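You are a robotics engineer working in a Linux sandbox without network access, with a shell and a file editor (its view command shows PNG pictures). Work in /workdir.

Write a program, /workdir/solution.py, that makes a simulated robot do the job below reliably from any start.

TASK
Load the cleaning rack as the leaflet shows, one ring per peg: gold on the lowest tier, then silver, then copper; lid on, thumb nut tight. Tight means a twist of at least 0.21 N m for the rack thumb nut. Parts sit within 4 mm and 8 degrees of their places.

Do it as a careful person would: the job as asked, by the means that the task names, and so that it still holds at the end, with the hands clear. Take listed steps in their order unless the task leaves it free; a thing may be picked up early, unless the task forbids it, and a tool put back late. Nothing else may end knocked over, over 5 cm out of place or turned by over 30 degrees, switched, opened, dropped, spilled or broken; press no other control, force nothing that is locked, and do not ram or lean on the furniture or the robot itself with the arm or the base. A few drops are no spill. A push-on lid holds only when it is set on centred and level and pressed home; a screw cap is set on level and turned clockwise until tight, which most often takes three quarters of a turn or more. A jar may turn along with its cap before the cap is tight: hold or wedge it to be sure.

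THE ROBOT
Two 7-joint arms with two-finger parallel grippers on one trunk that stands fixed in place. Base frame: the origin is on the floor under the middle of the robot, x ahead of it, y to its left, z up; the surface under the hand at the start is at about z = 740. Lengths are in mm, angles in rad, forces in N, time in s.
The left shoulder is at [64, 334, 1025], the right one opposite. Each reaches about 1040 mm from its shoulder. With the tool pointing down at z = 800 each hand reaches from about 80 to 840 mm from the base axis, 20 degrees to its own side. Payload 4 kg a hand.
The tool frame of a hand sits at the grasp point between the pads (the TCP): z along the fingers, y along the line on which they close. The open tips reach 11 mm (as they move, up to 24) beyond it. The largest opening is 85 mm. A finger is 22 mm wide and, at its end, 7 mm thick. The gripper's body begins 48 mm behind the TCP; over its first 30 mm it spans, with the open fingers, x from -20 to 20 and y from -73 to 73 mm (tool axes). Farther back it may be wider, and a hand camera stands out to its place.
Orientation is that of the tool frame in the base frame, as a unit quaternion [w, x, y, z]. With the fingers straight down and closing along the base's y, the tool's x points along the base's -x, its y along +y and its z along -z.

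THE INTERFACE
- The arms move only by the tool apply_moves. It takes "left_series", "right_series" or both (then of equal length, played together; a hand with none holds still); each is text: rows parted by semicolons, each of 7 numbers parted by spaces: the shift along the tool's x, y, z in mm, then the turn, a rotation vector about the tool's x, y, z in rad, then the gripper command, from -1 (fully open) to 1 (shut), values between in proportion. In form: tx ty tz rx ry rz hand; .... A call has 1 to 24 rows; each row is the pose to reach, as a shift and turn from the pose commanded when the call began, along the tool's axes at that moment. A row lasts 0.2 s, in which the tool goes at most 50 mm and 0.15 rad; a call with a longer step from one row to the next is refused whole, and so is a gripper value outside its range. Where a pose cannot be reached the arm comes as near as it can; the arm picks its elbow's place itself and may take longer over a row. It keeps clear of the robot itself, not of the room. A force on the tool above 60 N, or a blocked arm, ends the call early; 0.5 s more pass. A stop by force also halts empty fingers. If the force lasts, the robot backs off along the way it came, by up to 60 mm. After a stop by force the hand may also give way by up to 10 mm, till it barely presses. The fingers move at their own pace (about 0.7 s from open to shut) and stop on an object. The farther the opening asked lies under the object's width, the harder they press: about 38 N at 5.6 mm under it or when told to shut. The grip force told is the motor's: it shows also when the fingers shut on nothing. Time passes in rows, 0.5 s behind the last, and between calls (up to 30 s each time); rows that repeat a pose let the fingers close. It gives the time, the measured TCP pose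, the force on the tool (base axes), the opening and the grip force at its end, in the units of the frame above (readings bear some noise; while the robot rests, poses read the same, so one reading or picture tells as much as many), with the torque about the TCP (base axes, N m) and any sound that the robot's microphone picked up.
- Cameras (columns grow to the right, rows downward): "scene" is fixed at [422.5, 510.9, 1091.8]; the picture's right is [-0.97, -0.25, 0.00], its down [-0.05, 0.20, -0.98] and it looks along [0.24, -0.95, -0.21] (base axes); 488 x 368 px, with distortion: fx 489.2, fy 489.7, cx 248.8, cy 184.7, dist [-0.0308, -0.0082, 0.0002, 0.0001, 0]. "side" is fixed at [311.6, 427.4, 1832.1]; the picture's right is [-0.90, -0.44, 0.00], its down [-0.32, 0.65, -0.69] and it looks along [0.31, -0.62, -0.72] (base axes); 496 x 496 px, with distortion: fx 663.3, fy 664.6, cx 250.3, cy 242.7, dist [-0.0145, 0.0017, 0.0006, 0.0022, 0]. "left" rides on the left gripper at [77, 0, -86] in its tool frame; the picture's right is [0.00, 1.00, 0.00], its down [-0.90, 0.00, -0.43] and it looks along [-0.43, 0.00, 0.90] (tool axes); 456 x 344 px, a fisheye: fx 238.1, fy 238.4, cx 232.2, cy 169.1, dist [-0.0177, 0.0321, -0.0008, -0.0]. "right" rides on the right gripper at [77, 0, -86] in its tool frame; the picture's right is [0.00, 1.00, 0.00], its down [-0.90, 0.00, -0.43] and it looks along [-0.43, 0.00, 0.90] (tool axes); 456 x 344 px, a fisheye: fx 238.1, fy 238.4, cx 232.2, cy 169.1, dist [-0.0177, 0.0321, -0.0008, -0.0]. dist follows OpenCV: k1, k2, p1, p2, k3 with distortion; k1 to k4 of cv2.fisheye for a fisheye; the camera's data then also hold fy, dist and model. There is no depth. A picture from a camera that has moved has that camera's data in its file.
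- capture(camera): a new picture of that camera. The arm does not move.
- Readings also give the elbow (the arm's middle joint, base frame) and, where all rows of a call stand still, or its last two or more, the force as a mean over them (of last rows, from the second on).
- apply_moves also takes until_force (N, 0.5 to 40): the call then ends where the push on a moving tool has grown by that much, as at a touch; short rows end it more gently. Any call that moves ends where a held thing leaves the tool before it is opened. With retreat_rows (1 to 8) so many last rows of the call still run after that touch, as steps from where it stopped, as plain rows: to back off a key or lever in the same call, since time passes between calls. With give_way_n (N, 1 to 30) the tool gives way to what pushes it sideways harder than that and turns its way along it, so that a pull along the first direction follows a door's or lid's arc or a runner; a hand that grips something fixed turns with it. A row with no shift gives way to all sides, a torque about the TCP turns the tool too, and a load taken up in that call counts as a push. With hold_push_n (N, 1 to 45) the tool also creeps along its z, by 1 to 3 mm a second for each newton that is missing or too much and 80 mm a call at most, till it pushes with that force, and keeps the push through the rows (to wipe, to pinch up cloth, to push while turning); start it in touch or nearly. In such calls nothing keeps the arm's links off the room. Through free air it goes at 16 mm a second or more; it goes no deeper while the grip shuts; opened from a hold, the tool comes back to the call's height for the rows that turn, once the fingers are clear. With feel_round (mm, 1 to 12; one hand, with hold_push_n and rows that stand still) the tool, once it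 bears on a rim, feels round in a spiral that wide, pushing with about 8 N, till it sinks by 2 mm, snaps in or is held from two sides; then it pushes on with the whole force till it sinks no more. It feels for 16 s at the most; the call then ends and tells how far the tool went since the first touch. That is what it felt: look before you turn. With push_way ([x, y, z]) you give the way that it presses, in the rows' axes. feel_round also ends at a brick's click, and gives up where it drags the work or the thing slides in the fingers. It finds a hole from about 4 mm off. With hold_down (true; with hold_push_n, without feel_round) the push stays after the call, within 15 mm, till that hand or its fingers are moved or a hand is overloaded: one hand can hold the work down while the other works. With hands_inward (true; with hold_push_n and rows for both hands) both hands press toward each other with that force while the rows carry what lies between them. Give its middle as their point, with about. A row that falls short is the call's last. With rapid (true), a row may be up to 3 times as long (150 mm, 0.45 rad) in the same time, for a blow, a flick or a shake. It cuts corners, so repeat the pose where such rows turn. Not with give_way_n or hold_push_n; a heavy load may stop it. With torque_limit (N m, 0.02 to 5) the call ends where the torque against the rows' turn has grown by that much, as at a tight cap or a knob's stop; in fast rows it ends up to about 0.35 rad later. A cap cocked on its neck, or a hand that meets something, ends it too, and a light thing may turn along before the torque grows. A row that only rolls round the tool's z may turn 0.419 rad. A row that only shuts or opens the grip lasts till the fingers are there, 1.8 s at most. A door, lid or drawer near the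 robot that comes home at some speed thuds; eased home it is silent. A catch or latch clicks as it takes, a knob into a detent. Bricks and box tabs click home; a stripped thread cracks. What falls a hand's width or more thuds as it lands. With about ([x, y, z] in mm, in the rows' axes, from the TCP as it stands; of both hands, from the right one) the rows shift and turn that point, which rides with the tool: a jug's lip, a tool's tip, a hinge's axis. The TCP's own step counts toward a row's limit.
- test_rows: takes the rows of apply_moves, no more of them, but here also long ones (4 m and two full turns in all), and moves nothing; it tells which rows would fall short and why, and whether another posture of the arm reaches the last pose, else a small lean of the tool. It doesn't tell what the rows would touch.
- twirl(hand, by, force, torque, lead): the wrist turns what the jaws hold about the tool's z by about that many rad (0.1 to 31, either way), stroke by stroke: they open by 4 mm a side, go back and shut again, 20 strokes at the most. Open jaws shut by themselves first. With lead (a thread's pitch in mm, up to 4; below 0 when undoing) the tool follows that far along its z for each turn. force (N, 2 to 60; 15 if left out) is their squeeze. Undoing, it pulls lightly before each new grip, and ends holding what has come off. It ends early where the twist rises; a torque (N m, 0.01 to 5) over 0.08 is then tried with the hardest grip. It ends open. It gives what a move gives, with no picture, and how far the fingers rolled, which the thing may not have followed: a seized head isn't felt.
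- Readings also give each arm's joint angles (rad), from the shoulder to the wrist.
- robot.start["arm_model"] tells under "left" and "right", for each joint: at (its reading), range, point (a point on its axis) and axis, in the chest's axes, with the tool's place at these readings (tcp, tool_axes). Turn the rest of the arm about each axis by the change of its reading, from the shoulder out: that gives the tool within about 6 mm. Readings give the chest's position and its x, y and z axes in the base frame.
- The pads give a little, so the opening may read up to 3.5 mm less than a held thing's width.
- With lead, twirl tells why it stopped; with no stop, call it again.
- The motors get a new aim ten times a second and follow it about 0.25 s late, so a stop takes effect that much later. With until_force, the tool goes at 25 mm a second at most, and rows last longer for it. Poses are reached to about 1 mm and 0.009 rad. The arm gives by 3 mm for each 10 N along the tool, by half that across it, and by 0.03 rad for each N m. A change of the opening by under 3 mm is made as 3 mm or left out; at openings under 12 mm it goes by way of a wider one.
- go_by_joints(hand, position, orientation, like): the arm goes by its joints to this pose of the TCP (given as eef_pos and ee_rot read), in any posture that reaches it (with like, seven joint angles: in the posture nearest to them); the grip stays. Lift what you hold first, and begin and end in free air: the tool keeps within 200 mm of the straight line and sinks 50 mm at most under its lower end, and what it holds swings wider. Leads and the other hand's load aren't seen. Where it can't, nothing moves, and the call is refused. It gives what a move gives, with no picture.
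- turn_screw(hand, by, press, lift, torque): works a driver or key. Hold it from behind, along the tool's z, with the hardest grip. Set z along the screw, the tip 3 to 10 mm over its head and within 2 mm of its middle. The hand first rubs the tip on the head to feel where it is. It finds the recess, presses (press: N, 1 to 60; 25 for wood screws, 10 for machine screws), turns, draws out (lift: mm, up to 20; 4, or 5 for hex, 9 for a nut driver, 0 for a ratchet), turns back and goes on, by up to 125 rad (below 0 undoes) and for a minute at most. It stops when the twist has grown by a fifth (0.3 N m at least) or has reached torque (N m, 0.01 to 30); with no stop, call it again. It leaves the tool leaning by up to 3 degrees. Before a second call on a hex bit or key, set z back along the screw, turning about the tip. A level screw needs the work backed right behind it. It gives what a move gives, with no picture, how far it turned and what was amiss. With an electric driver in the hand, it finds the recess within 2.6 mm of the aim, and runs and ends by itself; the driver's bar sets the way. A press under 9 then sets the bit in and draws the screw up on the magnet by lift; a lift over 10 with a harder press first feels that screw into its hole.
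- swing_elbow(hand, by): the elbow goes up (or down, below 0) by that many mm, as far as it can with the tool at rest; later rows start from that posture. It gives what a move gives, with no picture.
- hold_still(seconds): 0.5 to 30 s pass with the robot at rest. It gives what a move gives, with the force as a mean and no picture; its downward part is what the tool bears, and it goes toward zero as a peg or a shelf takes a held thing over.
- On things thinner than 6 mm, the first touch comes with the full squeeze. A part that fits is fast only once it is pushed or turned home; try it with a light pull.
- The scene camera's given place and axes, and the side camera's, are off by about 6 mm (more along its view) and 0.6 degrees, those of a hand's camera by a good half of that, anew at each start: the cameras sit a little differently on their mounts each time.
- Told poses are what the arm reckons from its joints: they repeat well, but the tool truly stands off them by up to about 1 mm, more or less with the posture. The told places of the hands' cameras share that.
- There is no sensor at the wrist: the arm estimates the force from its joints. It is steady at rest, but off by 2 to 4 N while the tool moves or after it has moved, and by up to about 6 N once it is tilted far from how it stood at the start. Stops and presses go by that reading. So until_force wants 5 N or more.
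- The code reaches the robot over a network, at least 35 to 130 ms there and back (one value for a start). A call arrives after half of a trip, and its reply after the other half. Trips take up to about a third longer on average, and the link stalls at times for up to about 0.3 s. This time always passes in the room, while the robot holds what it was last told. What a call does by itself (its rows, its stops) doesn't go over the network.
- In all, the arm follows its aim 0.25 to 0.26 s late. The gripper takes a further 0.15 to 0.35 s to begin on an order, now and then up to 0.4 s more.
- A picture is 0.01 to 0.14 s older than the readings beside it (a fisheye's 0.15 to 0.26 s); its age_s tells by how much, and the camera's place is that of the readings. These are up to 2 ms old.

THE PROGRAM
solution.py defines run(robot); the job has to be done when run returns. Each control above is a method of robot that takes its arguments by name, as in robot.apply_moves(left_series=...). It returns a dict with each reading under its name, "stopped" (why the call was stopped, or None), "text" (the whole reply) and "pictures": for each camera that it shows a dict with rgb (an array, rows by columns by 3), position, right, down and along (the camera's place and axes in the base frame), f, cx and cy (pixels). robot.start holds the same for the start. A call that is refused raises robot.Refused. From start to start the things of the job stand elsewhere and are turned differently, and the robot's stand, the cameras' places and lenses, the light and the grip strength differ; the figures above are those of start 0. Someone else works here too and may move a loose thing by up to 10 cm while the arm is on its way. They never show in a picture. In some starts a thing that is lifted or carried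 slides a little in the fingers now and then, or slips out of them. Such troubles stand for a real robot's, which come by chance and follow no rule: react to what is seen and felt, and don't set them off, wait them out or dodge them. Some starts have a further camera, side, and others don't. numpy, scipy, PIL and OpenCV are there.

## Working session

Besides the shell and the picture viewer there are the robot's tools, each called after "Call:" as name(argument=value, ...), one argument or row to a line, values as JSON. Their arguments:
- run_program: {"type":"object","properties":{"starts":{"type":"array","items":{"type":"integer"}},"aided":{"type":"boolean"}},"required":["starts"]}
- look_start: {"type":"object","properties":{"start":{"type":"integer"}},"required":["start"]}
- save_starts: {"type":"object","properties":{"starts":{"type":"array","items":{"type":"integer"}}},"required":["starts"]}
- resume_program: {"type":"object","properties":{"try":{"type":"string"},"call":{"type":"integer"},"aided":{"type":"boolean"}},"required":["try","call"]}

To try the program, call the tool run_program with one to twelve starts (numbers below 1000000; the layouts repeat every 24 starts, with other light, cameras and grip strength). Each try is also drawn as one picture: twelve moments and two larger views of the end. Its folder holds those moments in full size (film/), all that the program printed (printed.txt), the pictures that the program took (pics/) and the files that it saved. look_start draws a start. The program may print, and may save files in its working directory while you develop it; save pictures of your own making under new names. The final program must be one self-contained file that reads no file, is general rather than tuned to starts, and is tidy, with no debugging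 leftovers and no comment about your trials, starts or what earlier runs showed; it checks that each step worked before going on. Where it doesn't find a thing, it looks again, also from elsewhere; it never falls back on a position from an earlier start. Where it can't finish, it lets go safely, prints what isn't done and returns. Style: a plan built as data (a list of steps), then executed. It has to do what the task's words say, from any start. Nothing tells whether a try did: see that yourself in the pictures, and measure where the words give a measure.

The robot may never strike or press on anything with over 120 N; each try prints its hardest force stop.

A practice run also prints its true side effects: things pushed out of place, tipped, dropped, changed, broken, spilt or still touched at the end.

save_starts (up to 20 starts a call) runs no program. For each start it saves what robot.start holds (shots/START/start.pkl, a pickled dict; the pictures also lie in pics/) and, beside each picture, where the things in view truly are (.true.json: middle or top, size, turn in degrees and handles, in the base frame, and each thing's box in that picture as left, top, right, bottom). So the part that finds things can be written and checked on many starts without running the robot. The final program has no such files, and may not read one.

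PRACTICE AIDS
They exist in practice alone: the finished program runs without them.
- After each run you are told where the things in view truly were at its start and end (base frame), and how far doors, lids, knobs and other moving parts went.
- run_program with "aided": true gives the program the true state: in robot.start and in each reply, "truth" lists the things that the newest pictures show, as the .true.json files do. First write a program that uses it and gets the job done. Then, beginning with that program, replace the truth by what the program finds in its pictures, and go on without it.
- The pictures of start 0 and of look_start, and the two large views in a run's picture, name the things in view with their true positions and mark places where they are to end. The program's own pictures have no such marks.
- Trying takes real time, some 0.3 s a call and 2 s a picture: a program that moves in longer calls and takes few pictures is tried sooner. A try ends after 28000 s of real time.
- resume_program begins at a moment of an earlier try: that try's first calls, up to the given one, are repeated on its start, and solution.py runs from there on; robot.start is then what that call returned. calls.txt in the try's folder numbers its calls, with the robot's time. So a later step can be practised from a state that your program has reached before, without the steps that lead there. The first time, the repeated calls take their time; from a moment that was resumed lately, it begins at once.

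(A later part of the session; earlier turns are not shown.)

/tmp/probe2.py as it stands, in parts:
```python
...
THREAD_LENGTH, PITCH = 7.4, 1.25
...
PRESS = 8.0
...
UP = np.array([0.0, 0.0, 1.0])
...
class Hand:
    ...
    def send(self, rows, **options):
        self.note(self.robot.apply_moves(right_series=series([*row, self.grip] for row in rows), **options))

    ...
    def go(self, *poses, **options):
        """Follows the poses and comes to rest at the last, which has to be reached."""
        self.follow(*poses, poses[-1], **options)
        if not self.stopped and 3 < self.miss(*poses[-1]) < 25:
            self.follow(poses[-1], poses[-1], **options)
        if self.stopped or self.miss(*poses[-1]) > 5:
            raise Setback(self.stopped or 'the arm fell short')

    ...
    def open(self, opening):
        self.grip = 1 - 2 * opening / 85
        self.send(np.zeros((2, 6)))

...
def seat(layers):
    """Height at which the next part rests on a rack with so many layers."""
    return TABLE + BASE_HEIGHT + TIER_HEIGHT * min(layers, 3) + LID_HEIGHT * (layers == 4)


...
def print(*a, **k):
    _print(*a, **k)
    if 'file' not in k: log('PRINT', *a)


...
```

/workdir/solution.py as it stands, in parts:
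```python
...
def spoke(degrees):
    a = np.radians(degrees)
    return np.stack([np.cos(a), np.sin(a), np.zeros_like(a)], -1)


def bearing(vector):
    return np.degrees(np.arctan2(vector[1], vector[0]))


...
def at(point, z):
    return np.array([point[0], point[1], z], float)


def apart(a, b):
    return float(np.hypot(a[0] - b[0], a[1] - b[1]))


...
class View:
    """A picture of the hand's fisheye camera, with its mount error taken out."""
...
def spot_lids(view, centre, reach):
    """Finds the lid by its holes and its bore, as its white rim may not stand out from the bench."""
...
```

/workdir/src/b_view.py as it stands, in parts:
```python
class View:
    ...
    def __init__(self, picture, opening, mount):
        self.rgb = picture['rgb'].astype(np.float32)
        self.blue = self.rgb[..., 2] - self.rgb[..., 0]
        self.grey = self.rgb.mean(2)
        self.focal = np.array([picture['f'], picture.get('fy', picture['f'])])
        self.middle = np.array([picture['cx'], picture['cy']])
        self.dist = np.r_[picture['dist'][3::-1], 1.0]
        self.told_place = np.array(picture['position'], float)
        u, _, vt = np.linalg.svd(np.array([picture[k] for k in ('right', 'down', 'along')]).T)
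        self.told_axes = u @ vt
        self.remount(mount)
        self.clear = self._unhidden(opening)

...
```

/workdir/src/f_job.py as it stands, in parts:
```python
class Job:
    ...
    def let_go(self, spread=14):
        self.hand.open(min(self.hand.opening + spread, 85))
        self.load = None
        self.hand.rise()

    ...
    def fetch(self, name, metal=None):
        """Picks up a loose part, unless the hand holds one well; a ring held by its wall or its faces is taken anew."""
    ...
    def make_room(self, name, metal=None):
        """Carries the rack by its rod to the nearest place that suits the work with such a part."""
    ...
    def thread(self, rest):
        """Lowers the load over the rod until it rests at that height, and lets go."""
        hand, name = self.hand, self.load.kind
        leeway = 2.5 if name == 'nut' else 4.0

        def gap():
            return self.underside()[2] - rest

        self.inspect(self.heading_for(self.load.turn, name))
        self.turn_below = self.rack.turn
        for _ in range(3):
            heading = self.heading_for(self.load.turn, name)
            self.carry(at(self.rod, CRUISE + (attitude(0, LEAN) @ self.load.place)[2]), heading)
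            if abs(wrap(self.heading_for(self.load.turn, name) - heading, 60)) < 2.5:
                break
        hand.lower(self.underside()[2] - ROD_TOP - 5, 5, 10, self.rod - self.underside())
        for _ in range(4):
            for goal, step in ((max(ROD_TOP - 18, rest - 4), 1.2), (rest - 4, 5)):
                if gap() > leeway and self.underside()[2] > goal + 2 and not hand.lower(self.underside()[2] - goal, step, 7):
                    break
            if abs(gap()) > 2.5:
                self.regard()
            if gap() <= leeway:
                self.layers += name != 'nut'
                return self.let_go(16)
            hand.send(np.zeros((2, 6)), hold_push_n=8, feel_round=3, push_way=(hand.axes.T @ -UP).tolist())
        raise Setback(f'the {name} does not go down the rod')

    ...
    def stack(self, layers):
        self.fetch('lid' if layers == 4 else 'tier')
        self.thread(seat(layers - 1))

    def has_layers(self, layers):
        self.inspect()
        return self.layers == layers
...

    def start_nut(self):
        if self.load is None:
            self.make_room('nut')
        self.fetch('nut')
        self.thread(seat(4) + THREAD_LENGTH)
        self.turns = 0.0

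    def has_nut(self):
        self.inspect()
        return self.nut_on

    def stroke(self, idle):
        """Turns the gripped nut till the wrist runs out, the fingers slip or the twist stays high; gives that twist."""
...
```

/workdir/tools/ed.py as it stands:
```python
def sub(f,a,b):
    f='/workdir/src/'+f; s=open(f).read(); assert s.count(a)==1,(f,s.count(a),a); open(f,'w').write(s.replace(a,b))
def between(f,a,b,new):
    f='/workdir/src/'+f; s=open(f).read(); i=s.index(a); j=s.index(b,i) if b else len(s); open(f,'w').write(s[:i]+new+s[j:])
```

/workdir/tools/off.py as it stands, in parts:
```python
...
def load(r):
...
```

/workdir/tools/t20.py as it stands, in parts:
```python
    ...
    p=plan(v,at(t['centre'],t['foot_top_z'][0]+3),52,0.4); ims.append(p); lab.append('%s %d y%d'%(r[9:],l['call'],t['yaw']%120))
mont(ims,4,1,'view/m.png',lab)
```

```bash
cd /workdir && cut -c1-200 runs/057_start893127/out.txt; sed -e 's/ q \[[^]]*\]//' runs/057_start893127/moves.txt | cut -c1-130
```

```text
    0 #0 == probe
    0 #0 about [-12.7   0.2  25.2]
    0 #1 start hand [ 732.4 -399.3  899.5] nut ((740.00, -400.00, 881.00), (872.00, 890.00), 154.00, 1) stand (739.00, -400.00, 807.00) (740.00, 874.00) -67.00 0
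  730 #3 pushed hand [ 732.4 -399.3  897.3] nut ((740.00, -400.00, 878.00), (869.00, 888.00), 154.00, 0) stand (739.00, -400.00, 807.00) (740.00, 874.00) -67.00 0
  732 #5 pulled unturned hand [ 733.1 -400.1  903.2] nut ((740.00, -401.00, 884.00), (875.00, 893.00), 154.00, 0) stand (739.00, -400.00, 807.00) (740.00, 874.00) -67.00 0
  734 #7 pushed hand [ 733.2 -399.4  900.5] nut ((740.00, -401.00, 882.00), (872.00, 891.00), 154.00, 0) stand (739.00, -400.00, 807.00) (740.00, 874.00) -67.00 0
  737 #9 turned hand [ 736.6 -393.   897. ] nut ((740.00, -400.00, 878.00), (869.00, 887.00), 94.00, 0) stand (740.00, -400.00, 807.00) (740.00, 874.00) -68.00 0
  739 #11 pulled hand [ 736.8 -394.9  903.3] nut ((740.00, -402.00, 884.00), (875.00, 894.00), 94.00, 0) stand (741.00, -401.00, 813.00) (746.00, 881.00) -68.00 0
  741 #13 back hand [ 736.5 -392.4  899.2] nut ((740.00, -399.00, 880.00), (871.00, 889.00), 94.00, 0) stand (740.00, -399.00, 809.00) (742.00, 877.00) -68.00 0
  743 #15 open hand [ 736.5 -392.7  899.3] nut ((741.00, -399.00, 878.00), (869.00, 887.00), 93.00, 0) stand (741.00, -399.00, 807.00) (740.00, 874.00) -68.00 0
  744 #17 risen hand [ 735.9 -392.7  945.1] nut ((741.00, -399.00, 878.00), (869.00, 887.00), 93.00, 0) stand (741.00, -399.00, 807.00) (740.00, 874.00) -68.00 0
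  744 #17 PRINT The rack is loaded and the nut took 0.00 N m.
  744 #17 END looks 9 cpu 0.17
 730.0 #2 None n 3 [ 732.4 -399.3  897.3] h 0 l 40 f [-3.   3.2  5. ] mz 0.08 w 30.0 37.3 {'hold_push_n': 5}  
 732.0 #4 None n 6 [ 733.1 -400.1  903.2] h -0 l 40 f [0.2 2.4 1.3] mz -0.11 w 30.0 37.9   
 734.3 #6 None n 8 [ 733.2 -399.4  900.5] h -0 l 40 f [0.1 1.  4.7] mz 0.09 w 30.0 38.0 {'hold_push_n': 5}  
 737.0 #8 None n 10 [ 736.6 -393.   897. ] h -60 l 40 f [ 1.1 -0.1  1.8] mz 0.02 w 30.0 37.6 {'hold_push_n': 5, 'about': [-12.6609
 739.3 #10 None n 8 [ 736.8 -394.9  903.3] h -61 l 40 f [ 2.5  0.9 -9.1] mz -0.44 w 30.0 37.2   
 741.0 #12 None n 4 [ 736.5 -392.4  899.2] h -61 l 40 f [ 0.   0.6 -9.8] mz 0.0 w 30.0 37.8   
 742.7 #14 None n 2 [ 736.5 -392.7  899.3] h -61 l 40 f [ 1.   1.8 -0.1] mz -0.04 w 46.0 0.1   
 744.0 #16 None n 3 [ 735.9 -392.7  945.1] h -61 l 40 f [-0.6 -0.4 -0.5] mz 0.11 w 46.0 0.1   
```

```bash
cd /workdir && grep -o ' q \[[^]]*\]' runs/056_start893127/moves.txt | head -3; python3 - <<'E'
exec(open('/workdir/tools/ed.py').read())
sub('f_job.py','''        """Lowers the load over the rod until it rests at that height, and lets go."""''','''        """Lowers the load over the rod until it rests at that height."""''')
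sub('f_job.py','''            if gap() <= leeway:
                self.layers += name != 'nut'
                return self.let_go(16)
''','''            if gap() <= leeway:
                return
''')
sub('f_job.py','''        self.thread(seat(layers - 1))
''','''        self.thread(seat(layers - 1))
        self.layers += 1
        self.let_go(16)
''')
sub('f_job.py','''    def start_nut(self):
        if self.load is None:
            self.make_room('nut')
        self.fetch('nut')
        self.thread(seat(4) + THREAD_LENGTH)
        self.turns = 0.0
''','''    def start_nut(self):
        """Sets the nut on the rod and turns it under a light push, so that the thread holds it when the fingers open."""
        if self.load is None:
            self.make_room('nut')
        self.fetch('nut')
        self.thread(seat(4) + THREAD_LENGTH)
        down, self.turns = self.hand.axes.T @ -UP, 1 / 6
        angles = np.pad(np.linspace(0, 2 * np.pi * self.turns, 16), (4, 1), 'edge')
        self.hand.send([[0, 0, 0, *angle * down] for angle in angles],
                       hold_push_n=PRESS, push_way=down.tolist(), about=self.load.place.tolist())
        self.let_go(16)
''')
E
for r in 3002 3014 3018 3022 3008 3020; do python3 tools/build.py resume 044_start$r 'thumb nut on the rod' | head -1; done; ls -d runs/04[34]_* | tr '\n' ' '
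```

```text
 q [-8 38 -2 98  6  5 -5]
 q [ 36  61  57  69 -13  51 -64]
 q [ 36  61  57  69 -13  51 -65]
call 343
call 332
call 364
call 338
call 347
call 337
runs/043_start2018 runs/043_start2022 runs/043_start2026 runs/043_start2030 runs/043_start2034 runs/043_start2038 runs/044_start3000 runs/044_start3002 runs/044_start3004 runs/044_start3006 runs/044_start3008 runs/044_start3010 runs/044_start3012 runs/044_start3014 runs/044_start3016 runs/044_start3018 runs/044_start3020 runs/044_start3022 
```

```bash
cd /workdir && cat > tools/pics.py <<'E'
"""pics.py RUN from_call to_call : right-camera pictures of an untraced run"""
import sys,glob,cv2,json,numpy as np
r='runs/'+sys.argv[1]; a,b=int(sys.argv[2]),int(sys.argv[3])
caps=[(int(l.split()[0]),l.split()[1]) for l in open(r+'/calls.txt') if 'capture' in l]
F=sorted(glob.glob(r+'/pics/*_right.png'))[1:]
ims=[]
for (c,t),f in zip(caps,F):
    if a<=c<=b:
        im=cv2.imread(f); j=json.load(open(f[:-3]+'json')); cv2.putText(im,'%d %ss %s'%(c,t,np.round(j['position']).astype(int)),(5,335),0,0.55,(0,255,255),2); ims.append(cv2.resize(im,None,fx=.7,fy=.7,interpolation=cv2.INTER_AREA))
while len(ims)%4: ims.append(ims[0]*0)
cv2.imwrite('view/m.png',np.vstack([np.hstack(ims[i:i+4]) for i in range(0,len(ims),4)]))
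E
grep -n go_by runs/050_start805462/calls.txt runs/050_start402733/calls.txt | cut -d: -f1,3; python3 tools/pics.py 050_start805462 318 362
```

```text
runs/050_start805462/calls.txt:3 14.0 s go_by_joints
runs/050_start805462/calls.txt:239 451.3 s go_by_joints
runs/050_start805462/calls.txt:336 638.2 s go_by_joints
runs/050_start402733/calls.txt:3 14.2 s go_by_joints
runs/050_start402733/calls.txt:118 234.7 s go_by_joints
runs/050_start402733/calls.txt:215 426.6 s go_by_joints
runs/050_start402733/calls.txt:241 470.6 s go_by_joints
runs/050_start402733/calls.txt:329 626.9 s go_by_joints
runs/050_start402733/calls.txt:353 667.1 s go_by_joints
```

View /workdir/view/m.png

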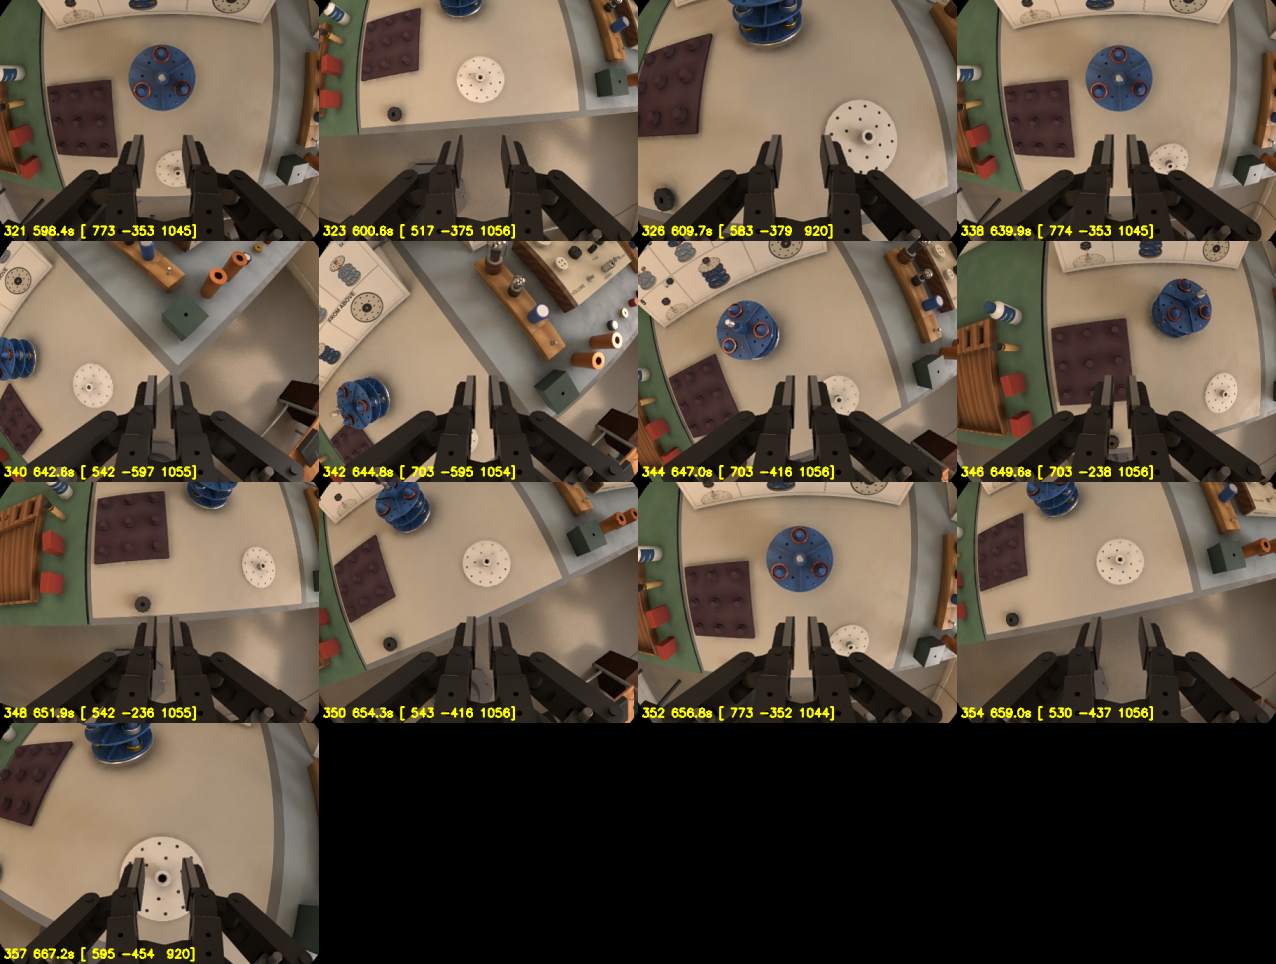

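```bash
cd /workdir && sed -n 1,60p src/b_view.py | cut -c1-170; sed -n 17,103p src/c_spot.py | cut -c1-170; python3 - <<'E'
import re,glob,numpy as np,collections
D=collections.defaultdict(list)
for f in glob.glob('runs/0[34]*/out.txt'):
    L=open(f).read().split('\n')
    for a,b in zip(L,L[1:]):
        m=re.search(r'sight (\w+)\[.*?\] (\S+) ',a)
        if m and 'pinpoint' in b: D[m.group(1)].append((float(m.group(2)),f[5:-8],' e[' in a))
for k,v in D.items():
    v.sort(); print(k,len(v),np.percentile([x[0] for x in v],[5,50]).round(2),v[:7])
E
```

```text
class View:
    """A picture of the hand's fisheye camera, with its mount error taken out."""

    def __init__(self, picture, opening, mount):
        self.rgb = picture['rgb'].astype(np.float32)
        self.blue = self.rgb[..., 2] - self.rgb[..., 0]
        self.grey = self.rgb.mean(2)
        self.focal = np.array([picture['f'], picture.get('fy', picture['f'])])
        self.middle = np.array([picture['cx'], picture['cy']])
        self.dist = np.r_[picture['dist'][3::-1], 1.0]
        self.told_place = np.array(picture['position'], float)
        u, _, vt = np.linalg.svd(np.array([picture[k] for k in ('right', 'down', 'along')]).T)
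        self.told_axes = u @ vt
        self.remount(mount)
        self.clear = self._unhidden(opening)

    def remount(self, mount):
        self.mount, self.place = mount, self.told_place + self.told_axes @ mount[:3]
        self.axes = self.told_axes @ turn(mount[3:])
        return self

    def pixel(self, points):
        q = (np.asarray(points, float) - self.place) @ self.axes
        side = np.hypot(q[..., 0], q[..., 1]) + 1e-9
        angle = np.arctan2(side, q[..., 2])
        return q[..., :2] * (angle * np.polyval(self.dist, angle ** 2) / side)[..., None] * self.focal + self.middle

    def _unhidden(self, opening):
        """Mask of the pixels that neither the gripper nor the lens rim covers."""
        tool = self.told_axes @ np.array([[0, 1, 0], [-0.902, 0, -0.431], [-0.431, 0, 0.902]])
        tcp = self.told_place - tool @ CAMERA
        half, tip = opening / 2, tip_reach(opening)
        hulls = [[(x, y, z) for x in (-20, 20) for y in (-30, 0, 30) for z in (-52, -100)]]
        for s in (-1, 1):
            hulls.append([(x, s * y, z) for x in (-11, 11) for y, z in
                          ((half, tip), (half + 8, tip), (half, tip - 40), (half + 15, tip - 40))])
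            hulls.append([(x, s * y, z) for x in (-19, 19) for y, z in
                          ((half + 1, tip - 40), (half + 25, tip - 43), (6, -70), (62, -70))])
        hidden = np.zeros(self.grey.shape, np.uint8)
        for hull in hulls:
            cv2.fillConvexPoly(hidden, cv2.convexHull(self.pixel(tcp + np.array(hull) @ tool.T).astype(np.int32)), 1)
        rows, columns = np.indices(hidden.shape)
        hidden[np.hypot(columns - self.middle[0], rows - self.middle[1]) > 1.08 * self.focal[0]] = 1
        return 1.0 - cv2.dilate(hidden, np.ones((5, 5), np.uint8)).astype(np.float32)

    def sample(self, image, points):
        """Values of the image at a 2D array of points, and which of them are in sight."""
        uv = self.pixel(points).astype(np.float32)
        return (cv2.remap(image, uv, None, cv2.INTER_CUBIC, borderMode=cv2.BORDER_REPLICATE),
                cv2.remap(self.clear, uv, None, cv2.INTER_LINEAR) > 0.99)

    def grain(self, point):
        """Size of a pixel at that point."""
        return np.linalg.norm(point - self.place) / self.focal[0]

    def slant(self, point):
        """The line of sight through the point, per unit of height."""
        return (point - self.place) / (point[2] - self.place[2])
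def discs(view, image, kind, centre, rise, reach, radii, count=1):
    """Parts near the centre that show a level circle of that size so far above their underside."""
    found = []
    for guess, edge in find_circles(view, image, centre + rise * UP, reach, radii, count if reach > 2 * max(radii) else 1):
        if edge > 0.25:
            middle, grown, share = fit_circle(view, image, guess, radii)
            score = edge * share * np.exp(-(grown / max(2.0, 3 * view.grain(middle) * (kind == 'ring'))) ** 2)
            higher = grown / (np.mean(radii) + grown) * (view.place[2] - middle[2])
            found.append(Part(kind, middle - rise * UP, score, view.slant(middle), higher))
    return [part for part in found if part.score > 0.1]


def spot_stands(view, centre, reach):
    return [stand for stand in discs(view, view.rgb, 'stand', centre, BASE_HEIGHT - 0.5, reach, [BASE_RADIUS - 0.8], 6)
            if blueness(view, stand.place + BASE_HEIGHT * UP, 12, 42) < BLUE]


def spot_tiers(view, centre, reach):
    return [replace(tier, turn=peg_bearing(view, tier.place + PLATE * UP))
            for tier in discs(view, view.blue, 'tier', centre, PLATE / 2, reach, [TIER_RADIUS], 4)
            if blueness(view, tier.place + PLATE * UP, 12, 42) > BLUE]


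def spot_nuts(view, centre, reach):
    found = []
    for nut in discs(view, view.rgb, 'nut', centre, NUT_HEIGHT - 1, reach, [NUT_RADIUS], 12):
        face, around = (tint(view, nut.place + (NUT_HEIGHT - 1) * UP, *band) for band in ((6, 12), (19, 23)))
        if face.max() < 1.5 * face.min() and face.sum() < 0.65 * around.sum():
            found.append(replace(nut, higher=nut.higher + 1))
    return found


def metal_at(view, top):
    """A ring's metal, judged by the half of its top that is least washed out by glare."""
    band = colours(view, top, *RING_FACE) + 1
    warmth = band[:, 0] / band[:, 2]
    red, green, blue = np.median(band[warmth >= np.median(warmth)], 0)
    return 'silver' if red - blue < 0.33 * red else 'gold' if green - blue > 0.52 * (red - blue) else 'copper'


def spot_rings(view, centre, reach):
    found, rise = [], RING_HEIGHT - 0.5
    for ring in discs(view, view.rgb, 'ring', centre, rise, reach, [RING_BORE, RING_RADIUS], 14):
        top = ring.place + rise * UP
        if blueness(view, top, *RING_FACE, 50) < 0.53:
            ring.score *= 0.45 + 0.55 * ridge(view, top, RING_BORE, RING_RADIUS)
            found.append(replace(ring, metal=metal_at(view, top)))
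    return found


def spot_lids(view, centre, reach):
    """Finds the lid by its holes and its bore, as its white rim may not stand out from the bench."""
    step = 0.7 * view.grain(centre)
    grid = level_grid(centre + PLATE * UP, reach + TIER_RADIUS, step)
    plan, seen = view.sample(view.grey, grid)
    dots = cv2.morphologyEx(plan, cv2.MORPH_BLACKHAT, np.ones((2 * int(3.5 / step) + 1,) * 2, np.uint8))
    seen = cv2.erode(seen.astype(np.float32), np.ones((5, 5)))
    dots = cv2.GaussianBlur(np.clip(dots - 4, 0, None) / (dots + 20), (0, 0), 0.7 / step) * seen
    edge = int(LID_HOLES[-1][0] / step) + 1
    span = len(grid) - 2 * edge

    def gather(field, angle, inward=0.0):
        corners = (np.round((radius - inward) * spoke(angle + hole)[:2] / step).astype(int) + edge
                   for radius, hole in LID_HOLES)
        return sum(field[row:row + span, column:column + span] for column, row in corners)

    angles = np.arange(0, 60, 2.5)
    scores = np.stack([(gather(dots, a) - gather(dots, a, 6.0)) / np.maximum(gather(seen, a), 12) for a in angles])
    hub = view.sample(view.grey, grid + (LID_HEIGHT - PLATE) * UP)[0]
    bore = cv2.morphologyEx(hub, cv2.MORPH_BLACKHAT, np.ones((2 * int(7 / step) + 1,) * 2, np.uint8))
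    scores += 0.3 * np.clip(cv2.GaussianBlur(bore, (0, 0), 1.5 / step) / 70 - 1.2, 0, 1)[edge:edge + span, edge:edge + span]
    best, row, column = np.unravel_index(scores.argmax(), scores.shape)
    middle, angle = grid[row + edge, column + edge], angles[best]
    for _ in range(3):
        terms, misses = [np.diag([0.05, 0.05, 0.05, 2.0])], [np.zeros(4)]
        for radius, hole in LID_HOLES:
            offsets = grid[row:row + 2 * edge, column:column + 2 * edge] - middle - radius * spoke(angle + hole)
            weight = dots[row:row + 2 * edge, column:column + 2 * edge] ** 2 * (np.linalg.norm(offsets, axis=2) < 3.5)
            trust = np.sqrt(weight.max())
            outward, onward = spoke(angle + hole + np.array([0, 90]))[:, :2]
            terms.append(trust * np.c_[np.eye(2), np.radians(radius) * onward, radius * outward])
            misses.append(trust * np.tensordot(weight, offsets, 2)[:2] / (weight.sum() + 1e-9))
        shift = np.linalg.lstsq(np.vstack(terms), np.concatenate(misses), None)[0]
        middle, angle = middle + at(shift, 0), angle + shift[2]
    higher = shift[3] * (view.place[2] - middle[2]) + PLATE / 2
    lid = Part('lid', middle - PLATE * UP, float(scores.max()), view.slant(middle), higher, angle)
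    return [lid] if lid.score > 0.1 else []
tier 113 [0.55 0.69] [(0.23, '043_start2018', True), (0.52, '043_start2030', True), (0.52, '044_start3002', True), (0.53, '037_start1008', True), (0.53, '039_start1200', True), (0.54, '044_start3014', True), (0.55, '037_start1011', True)]
gold 149 [0.56 0.94] [(0.19, '044_start3004', False), (0.21, '044_start3004', False), (0.37, '030_start1', True), (0.4, '043_start2034', True), (0.45, '041_start2', True), (0.47, '030_start16', True), (0.47, '043_start2034', True)]
silver 229 [0.33 0.94] [(0.18, '034_start2', False), (0.19, '034_start2', False), (0.26, '036_start1', False), (0.27, '032_start1', False), (0.28, '032_start1', False), (0.28, '036_start1', False), (0.29, '030_start5', True)]
copper 267 [0.81 0.93] [(0.21, '043_start2034', True), (0.43, '030_start5', True), (0.51, '030_start5', True), (0.69, '043_start2034', True), (0.77, '045_start3004', True), (0.79, '030_start1', True), (0.79, '032_start1', True)]
lid 34 [0.72 0.82] [(0.66, '044_start3002', True), (0.69, '044_start3006', True), (0.74, '039_start1200', True), (0.74, '044_start3010', True), (0.75, '037_start1009', True), (0.75, '044_start3018', True), (0.76, '044_start3008', True)]
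nut 34 [0.57 0.64] [(0.53, '030_start16', True), (0.56, '043_start2018', True), (0.57, '037_start1019', True), (0.57, '038_start1012', True), (0.57, '043_start2030', True), (0.58, '039_start1220', True), (0.59, '037_start1015', True)]
```

```bash
cd /workdir && python3 tools/build.py final >/dev/null && cat > tools/t34.py <<'E'
import sys,glob,json,cv2
exec(open('solution.py').read())
def views(run):
    r='runs/'+run
    caps=[int(l.split()[0]) for l in open(r+'/calls.txt') if 'capture' in l]
    return dict(zip(caps,sorted(glob.glob(r+'/pics/*_right.png'))[1:]))
def view(f,w):
    j=json.load(open(f[:-3]+'json')); j['rgb']=cv2.imread(f)[...,::-1]; return View(j,w,np.zeros(6))
V=views('050_start805462')
for c,p in ((326,(585,-378)),(357,(598,-453))):
    v=view(V[c],30); print(c,[(s.place.round(),round(s.score,2)) for s in spot_lids(v,at(p,740),10)])
v=view(V[326],30)
S=[max([s.score for s in spot_lids(v,np.array([585.+dx,-378+dy,740]),10)],default=0) for dx in range(-30,31,10) for dy in range(-50,31,10)]
print(np.round(np.reshape(S,(7,9)),2))
E
python3 tools/t34.py; python3 tools/pics.py 050_start402733 340 372
```

```text
326 [(array([ 601., -396.,  740.]), 0.2)]
357 [(array([ 601., -452.,  740.]), 0.85)]
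[[0.24 0.13 0.13 0.1  0.   0.   0.   0.   0.  ]
 [0.23 0.16 0.16 0.16 0.11 0.1  0.   0.   0.  ]
 [0.24 0.21 0.16 0.16 0.11 0.11 0.   0.   0.  ]
 [0.24 0.21 0.19 0.19 0.21 0.2  0.   0.   0.  ]
 [0.21 0.21 0.2  0.19 0.21 0.2  0.   0.   0.  ]
 [0.22 0.21 0.2  0.19 0.19 0.17 0.   0.   0.  ]
 [0.19 0.19 0.21 0.2  0.2  0.18 0.   0.   0.  ]]
```

View /workdir/view/m.png

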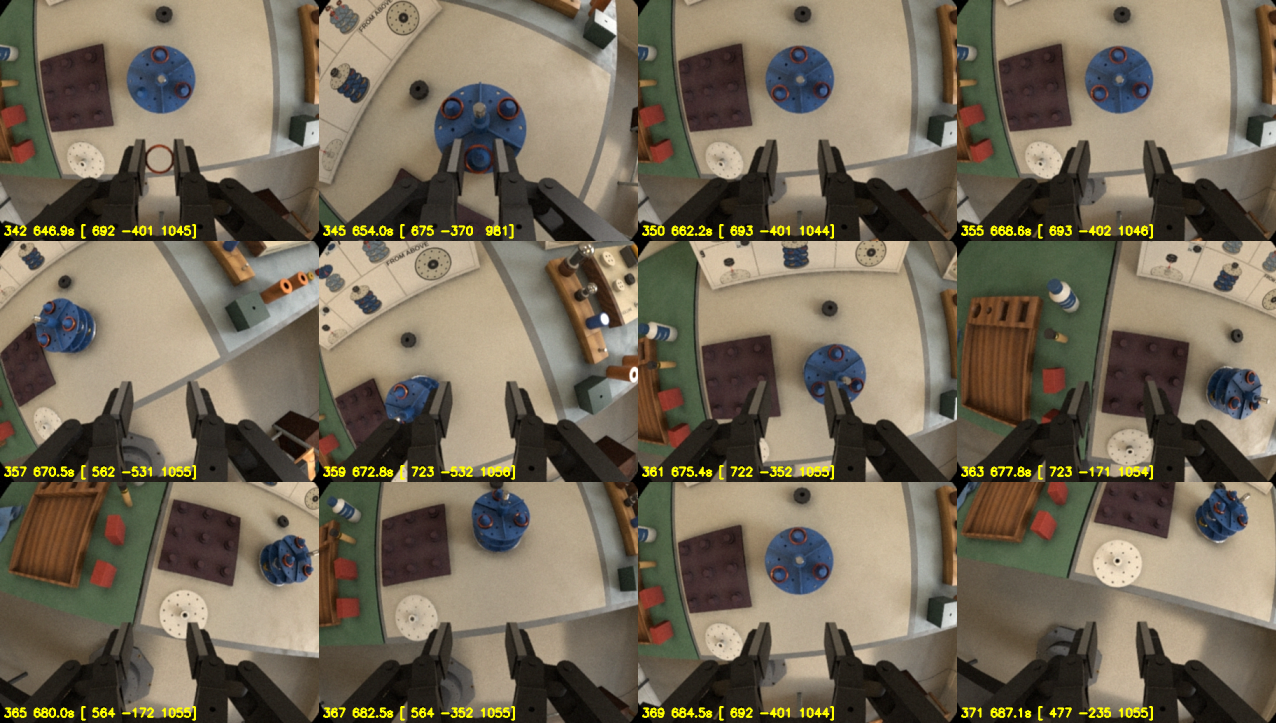

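```bash
cd /workdir && python3 - <<'E'
import re,glob,numpy as np,collections
D=collections.defaultdict(list)
for f in glob.glob('runs/0[34]*/out.txt'):
    L=open(f).read().split('\n')
    for a,b in zip(L,L[1:]):
        m=re.search(r'(sight|regard) (lid|nut|tier)\[.*?\] (\S+) ',a)
        if m: D[m.group(1),m.group(2),'near' if 'pinpoint' in b else 'far'].append((float(m.group(3)),f[5:-8],' e[' in a))
for k,v in D.items():
    v.sort(); print(k,len(v),np.percentile([x[0] for x in v],[5,50]).round(2),v[:5])
E
grep -n "0\.18" src/[a-g]_*.py | cut -c1-190
```

```text
('sight', 'tier', 'far') 332 [0.72 0.94] [(0.38, '043_start2018', True), (0.41, '044_start3012', True), (0.5, '037_start1013', True), (0.53, '044_start3002', True), (0.54, '037_start1008', True)]
('sight', 'tier', 'near') 113 [0.55 0.69] [(0.23, '043_start2018', True), (0.52, '043_start2030', True), (0.52, '044_start3002', True), (0.53, '037_start1008', True), (0.53, '039_start1200', True)]
('regard', 'tier', 'far') 145 [0.84 1.33] [(0.58, '043_start2018', True), (0.58, '043_start2018', True), (0.58, '043_start2018', True), (0.58, '043_start2018', True), (0.58, '043_start2018', True)]
('sight', 'lid', 'far') 36 [0.68 0.94] [(0.67, '037_start1025', True), (0.68, '037_start1008', True), (0.68, '044_start3014', True), (0.7, '044_start3012', True), (0.75, '044_start3008', True)]
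('sight', 'lid', 'near') 34 [0.72 0.82] [(0.66, '044_start3002', True), (0.69, '044_start3006', True), (0.74, '039_start1200', True), (0.74, '044_start3010', True), (0.75, '037_start1009', True)]
('regard', 'lid', 'far') 38 [1.02 1.31] [(0.92, '043_start2034', True), (0.99, '037_start1025', True), (1.02, '037_start1008', True), (1.03, '044_start3002', True), (1.07, '044_start3008', True)]
('sight', 'nut', 'far') 42 [0.21 0.86] [(0.18, '043_start2034', True), (0.21, '043_start2034', True), (0.21, '043_start2034', True), (0.21, '043_start2034', True), (0.22, '043_start2034', True)]
('sight', 'nut', 'near') 34 [0.57 0.64] [(0.53, '030_start16', True), (0.56, '043_start2018', True), (0.57, '037_start1019', True), (0.57, '038_start1012', True), (0.57, '043_start2030', True)]
('regard', 'nut', 'far') 37 [0.45 0.93] [(0.34, '030_start22', True), (0.45, '044_start3008', True), (0.45, '044_start3008', True), (0.56, '030_start1', True), (0.62, '044_start3006', True)]
src/f_job.py:85:        return clearest([seen for z in self.floors(part) for seen in spot(view, at(part.place, z), reach)], 0.18)
src/f_job.py:291:        seen = clearest([seen for slide in slides for seen in KINDS[name].spot(view, self.underside() - slide * UP, 8)], 0.18)
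```

```bash
cd /workdir && cat > tools/t35.py <<'E'
import sys,glob,json,cv2,os
exec(open('solution.py').read())
from multiprocessing import Pool
def view(f,w):
    j=json.load(open(f[:-3]+'json')); j['rgb']=cv2.imread(f)[...,::-1]; return View(j,w,np.zeros(6))
def lid_of(s):
    for g in sorted(glob.glob(f'shots/{s%24}/pics/*.true.json')):
        for t in json.load(open(g))['things']:
            if t['name']=='rack lid': return t['centre']
def one(r):
    s=int(r.split('start')[1]); L=lid_of(s); out=[]
    F=sorted(glob.glob(r+'/pics/*_right.png'))[1:]
    for f in F[:6]+F[11:17]:
        v=view(f,42); c=at(v.place+70*spoke(bearing(-v.axes[:,1])),740)
        S=spot_lids(v,c,210)
        out.append(0 if not S else round(S[0].score,2)*(1 if apart(S[0].place,L)<20 else -1))
    return r[5:],out
with Pool(4) as p:
    R=p.map(one,sorted(glob.glob('runs/04[78]_*')+glob.glob('runs/050_*')))
for r,o in sorted(R,key=lambda x:min(max(x[1][:6]),max(x[1][6:])))[:8]: print(r,o)
print('false',sorted(-x for r,o in R for x in o if x<0)[-12:])
E
python3 tools/t35.py
```

```text
050_start720388 [-0.15, -0.19, -0.3, -0.18, 0.48, 0.55, -0.13, -0.2, -0.17, 0.33, 0.46, 0.76]
050_start73114 [0.57, -0.18, 0.56, -0.14, -0.19, 0.77, 0.5, -0.31, 0.51, -0.12, -0.13, 0.58]
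048_start5026 [0.53, -0.19, -0.18, -0.18, -0.18, 0.81, 0.45, 0.26, 0.52, -0.13, -0.14, 0.6]
048_start5020 [-0.29, -0.29, -0.34, -0.22, 0.46, 0.64, -0.2, -0.26, -0.3, 0.63, 0.86, 1.01]
048_start5036 [0.67, -0.31, -0.32, -0.24, -0.15, 0.74, 0.57, 0.63, 0.39, -0.15, -0.12, 0.65]
047_start4029 [-0.2, -0.2, -0.33, -0.3, 0.68, -0.18, -0.11, -0.21, 0.55, 0.4, 0.95, 0.59]
050_start487690 [0.79, -0.25, -0.25, -0.17, -0.27, 0.86, 0.59, 0.34, 0.66, -0.16, -0.14, 0.71]
047_start4027 [0.59, -0.27, -0.26, -0.18, -0.19, 0.94, 0.69, -0.28, 0.6, -0.19, -0.15, 0.72]
false [0.37, 0.37, 0.37, 0.37, 0.37, 0.38, 0.38, 0.38, 0.39, 0.39, 0.4, 0.44]
```

```bash
cd /workdir && python3 - <<'E'
exec(open('/workdir/tools/ed.py').read())
sub('c_spot.py',"return [lid] if lid.score > 0.1 else []","return [lid] if lid.score > 0.3 else []")
E
python3 tools/build.py; python3 -c "
for s in (893127,41863,112370,205931,298452,377009,455222,530647,611980,702453,788126,944301): print(s%24,end=' ')"
```

```text
dev 1293 lines
15 7 2 11 12 17 14 7 4 21 14 21 
```

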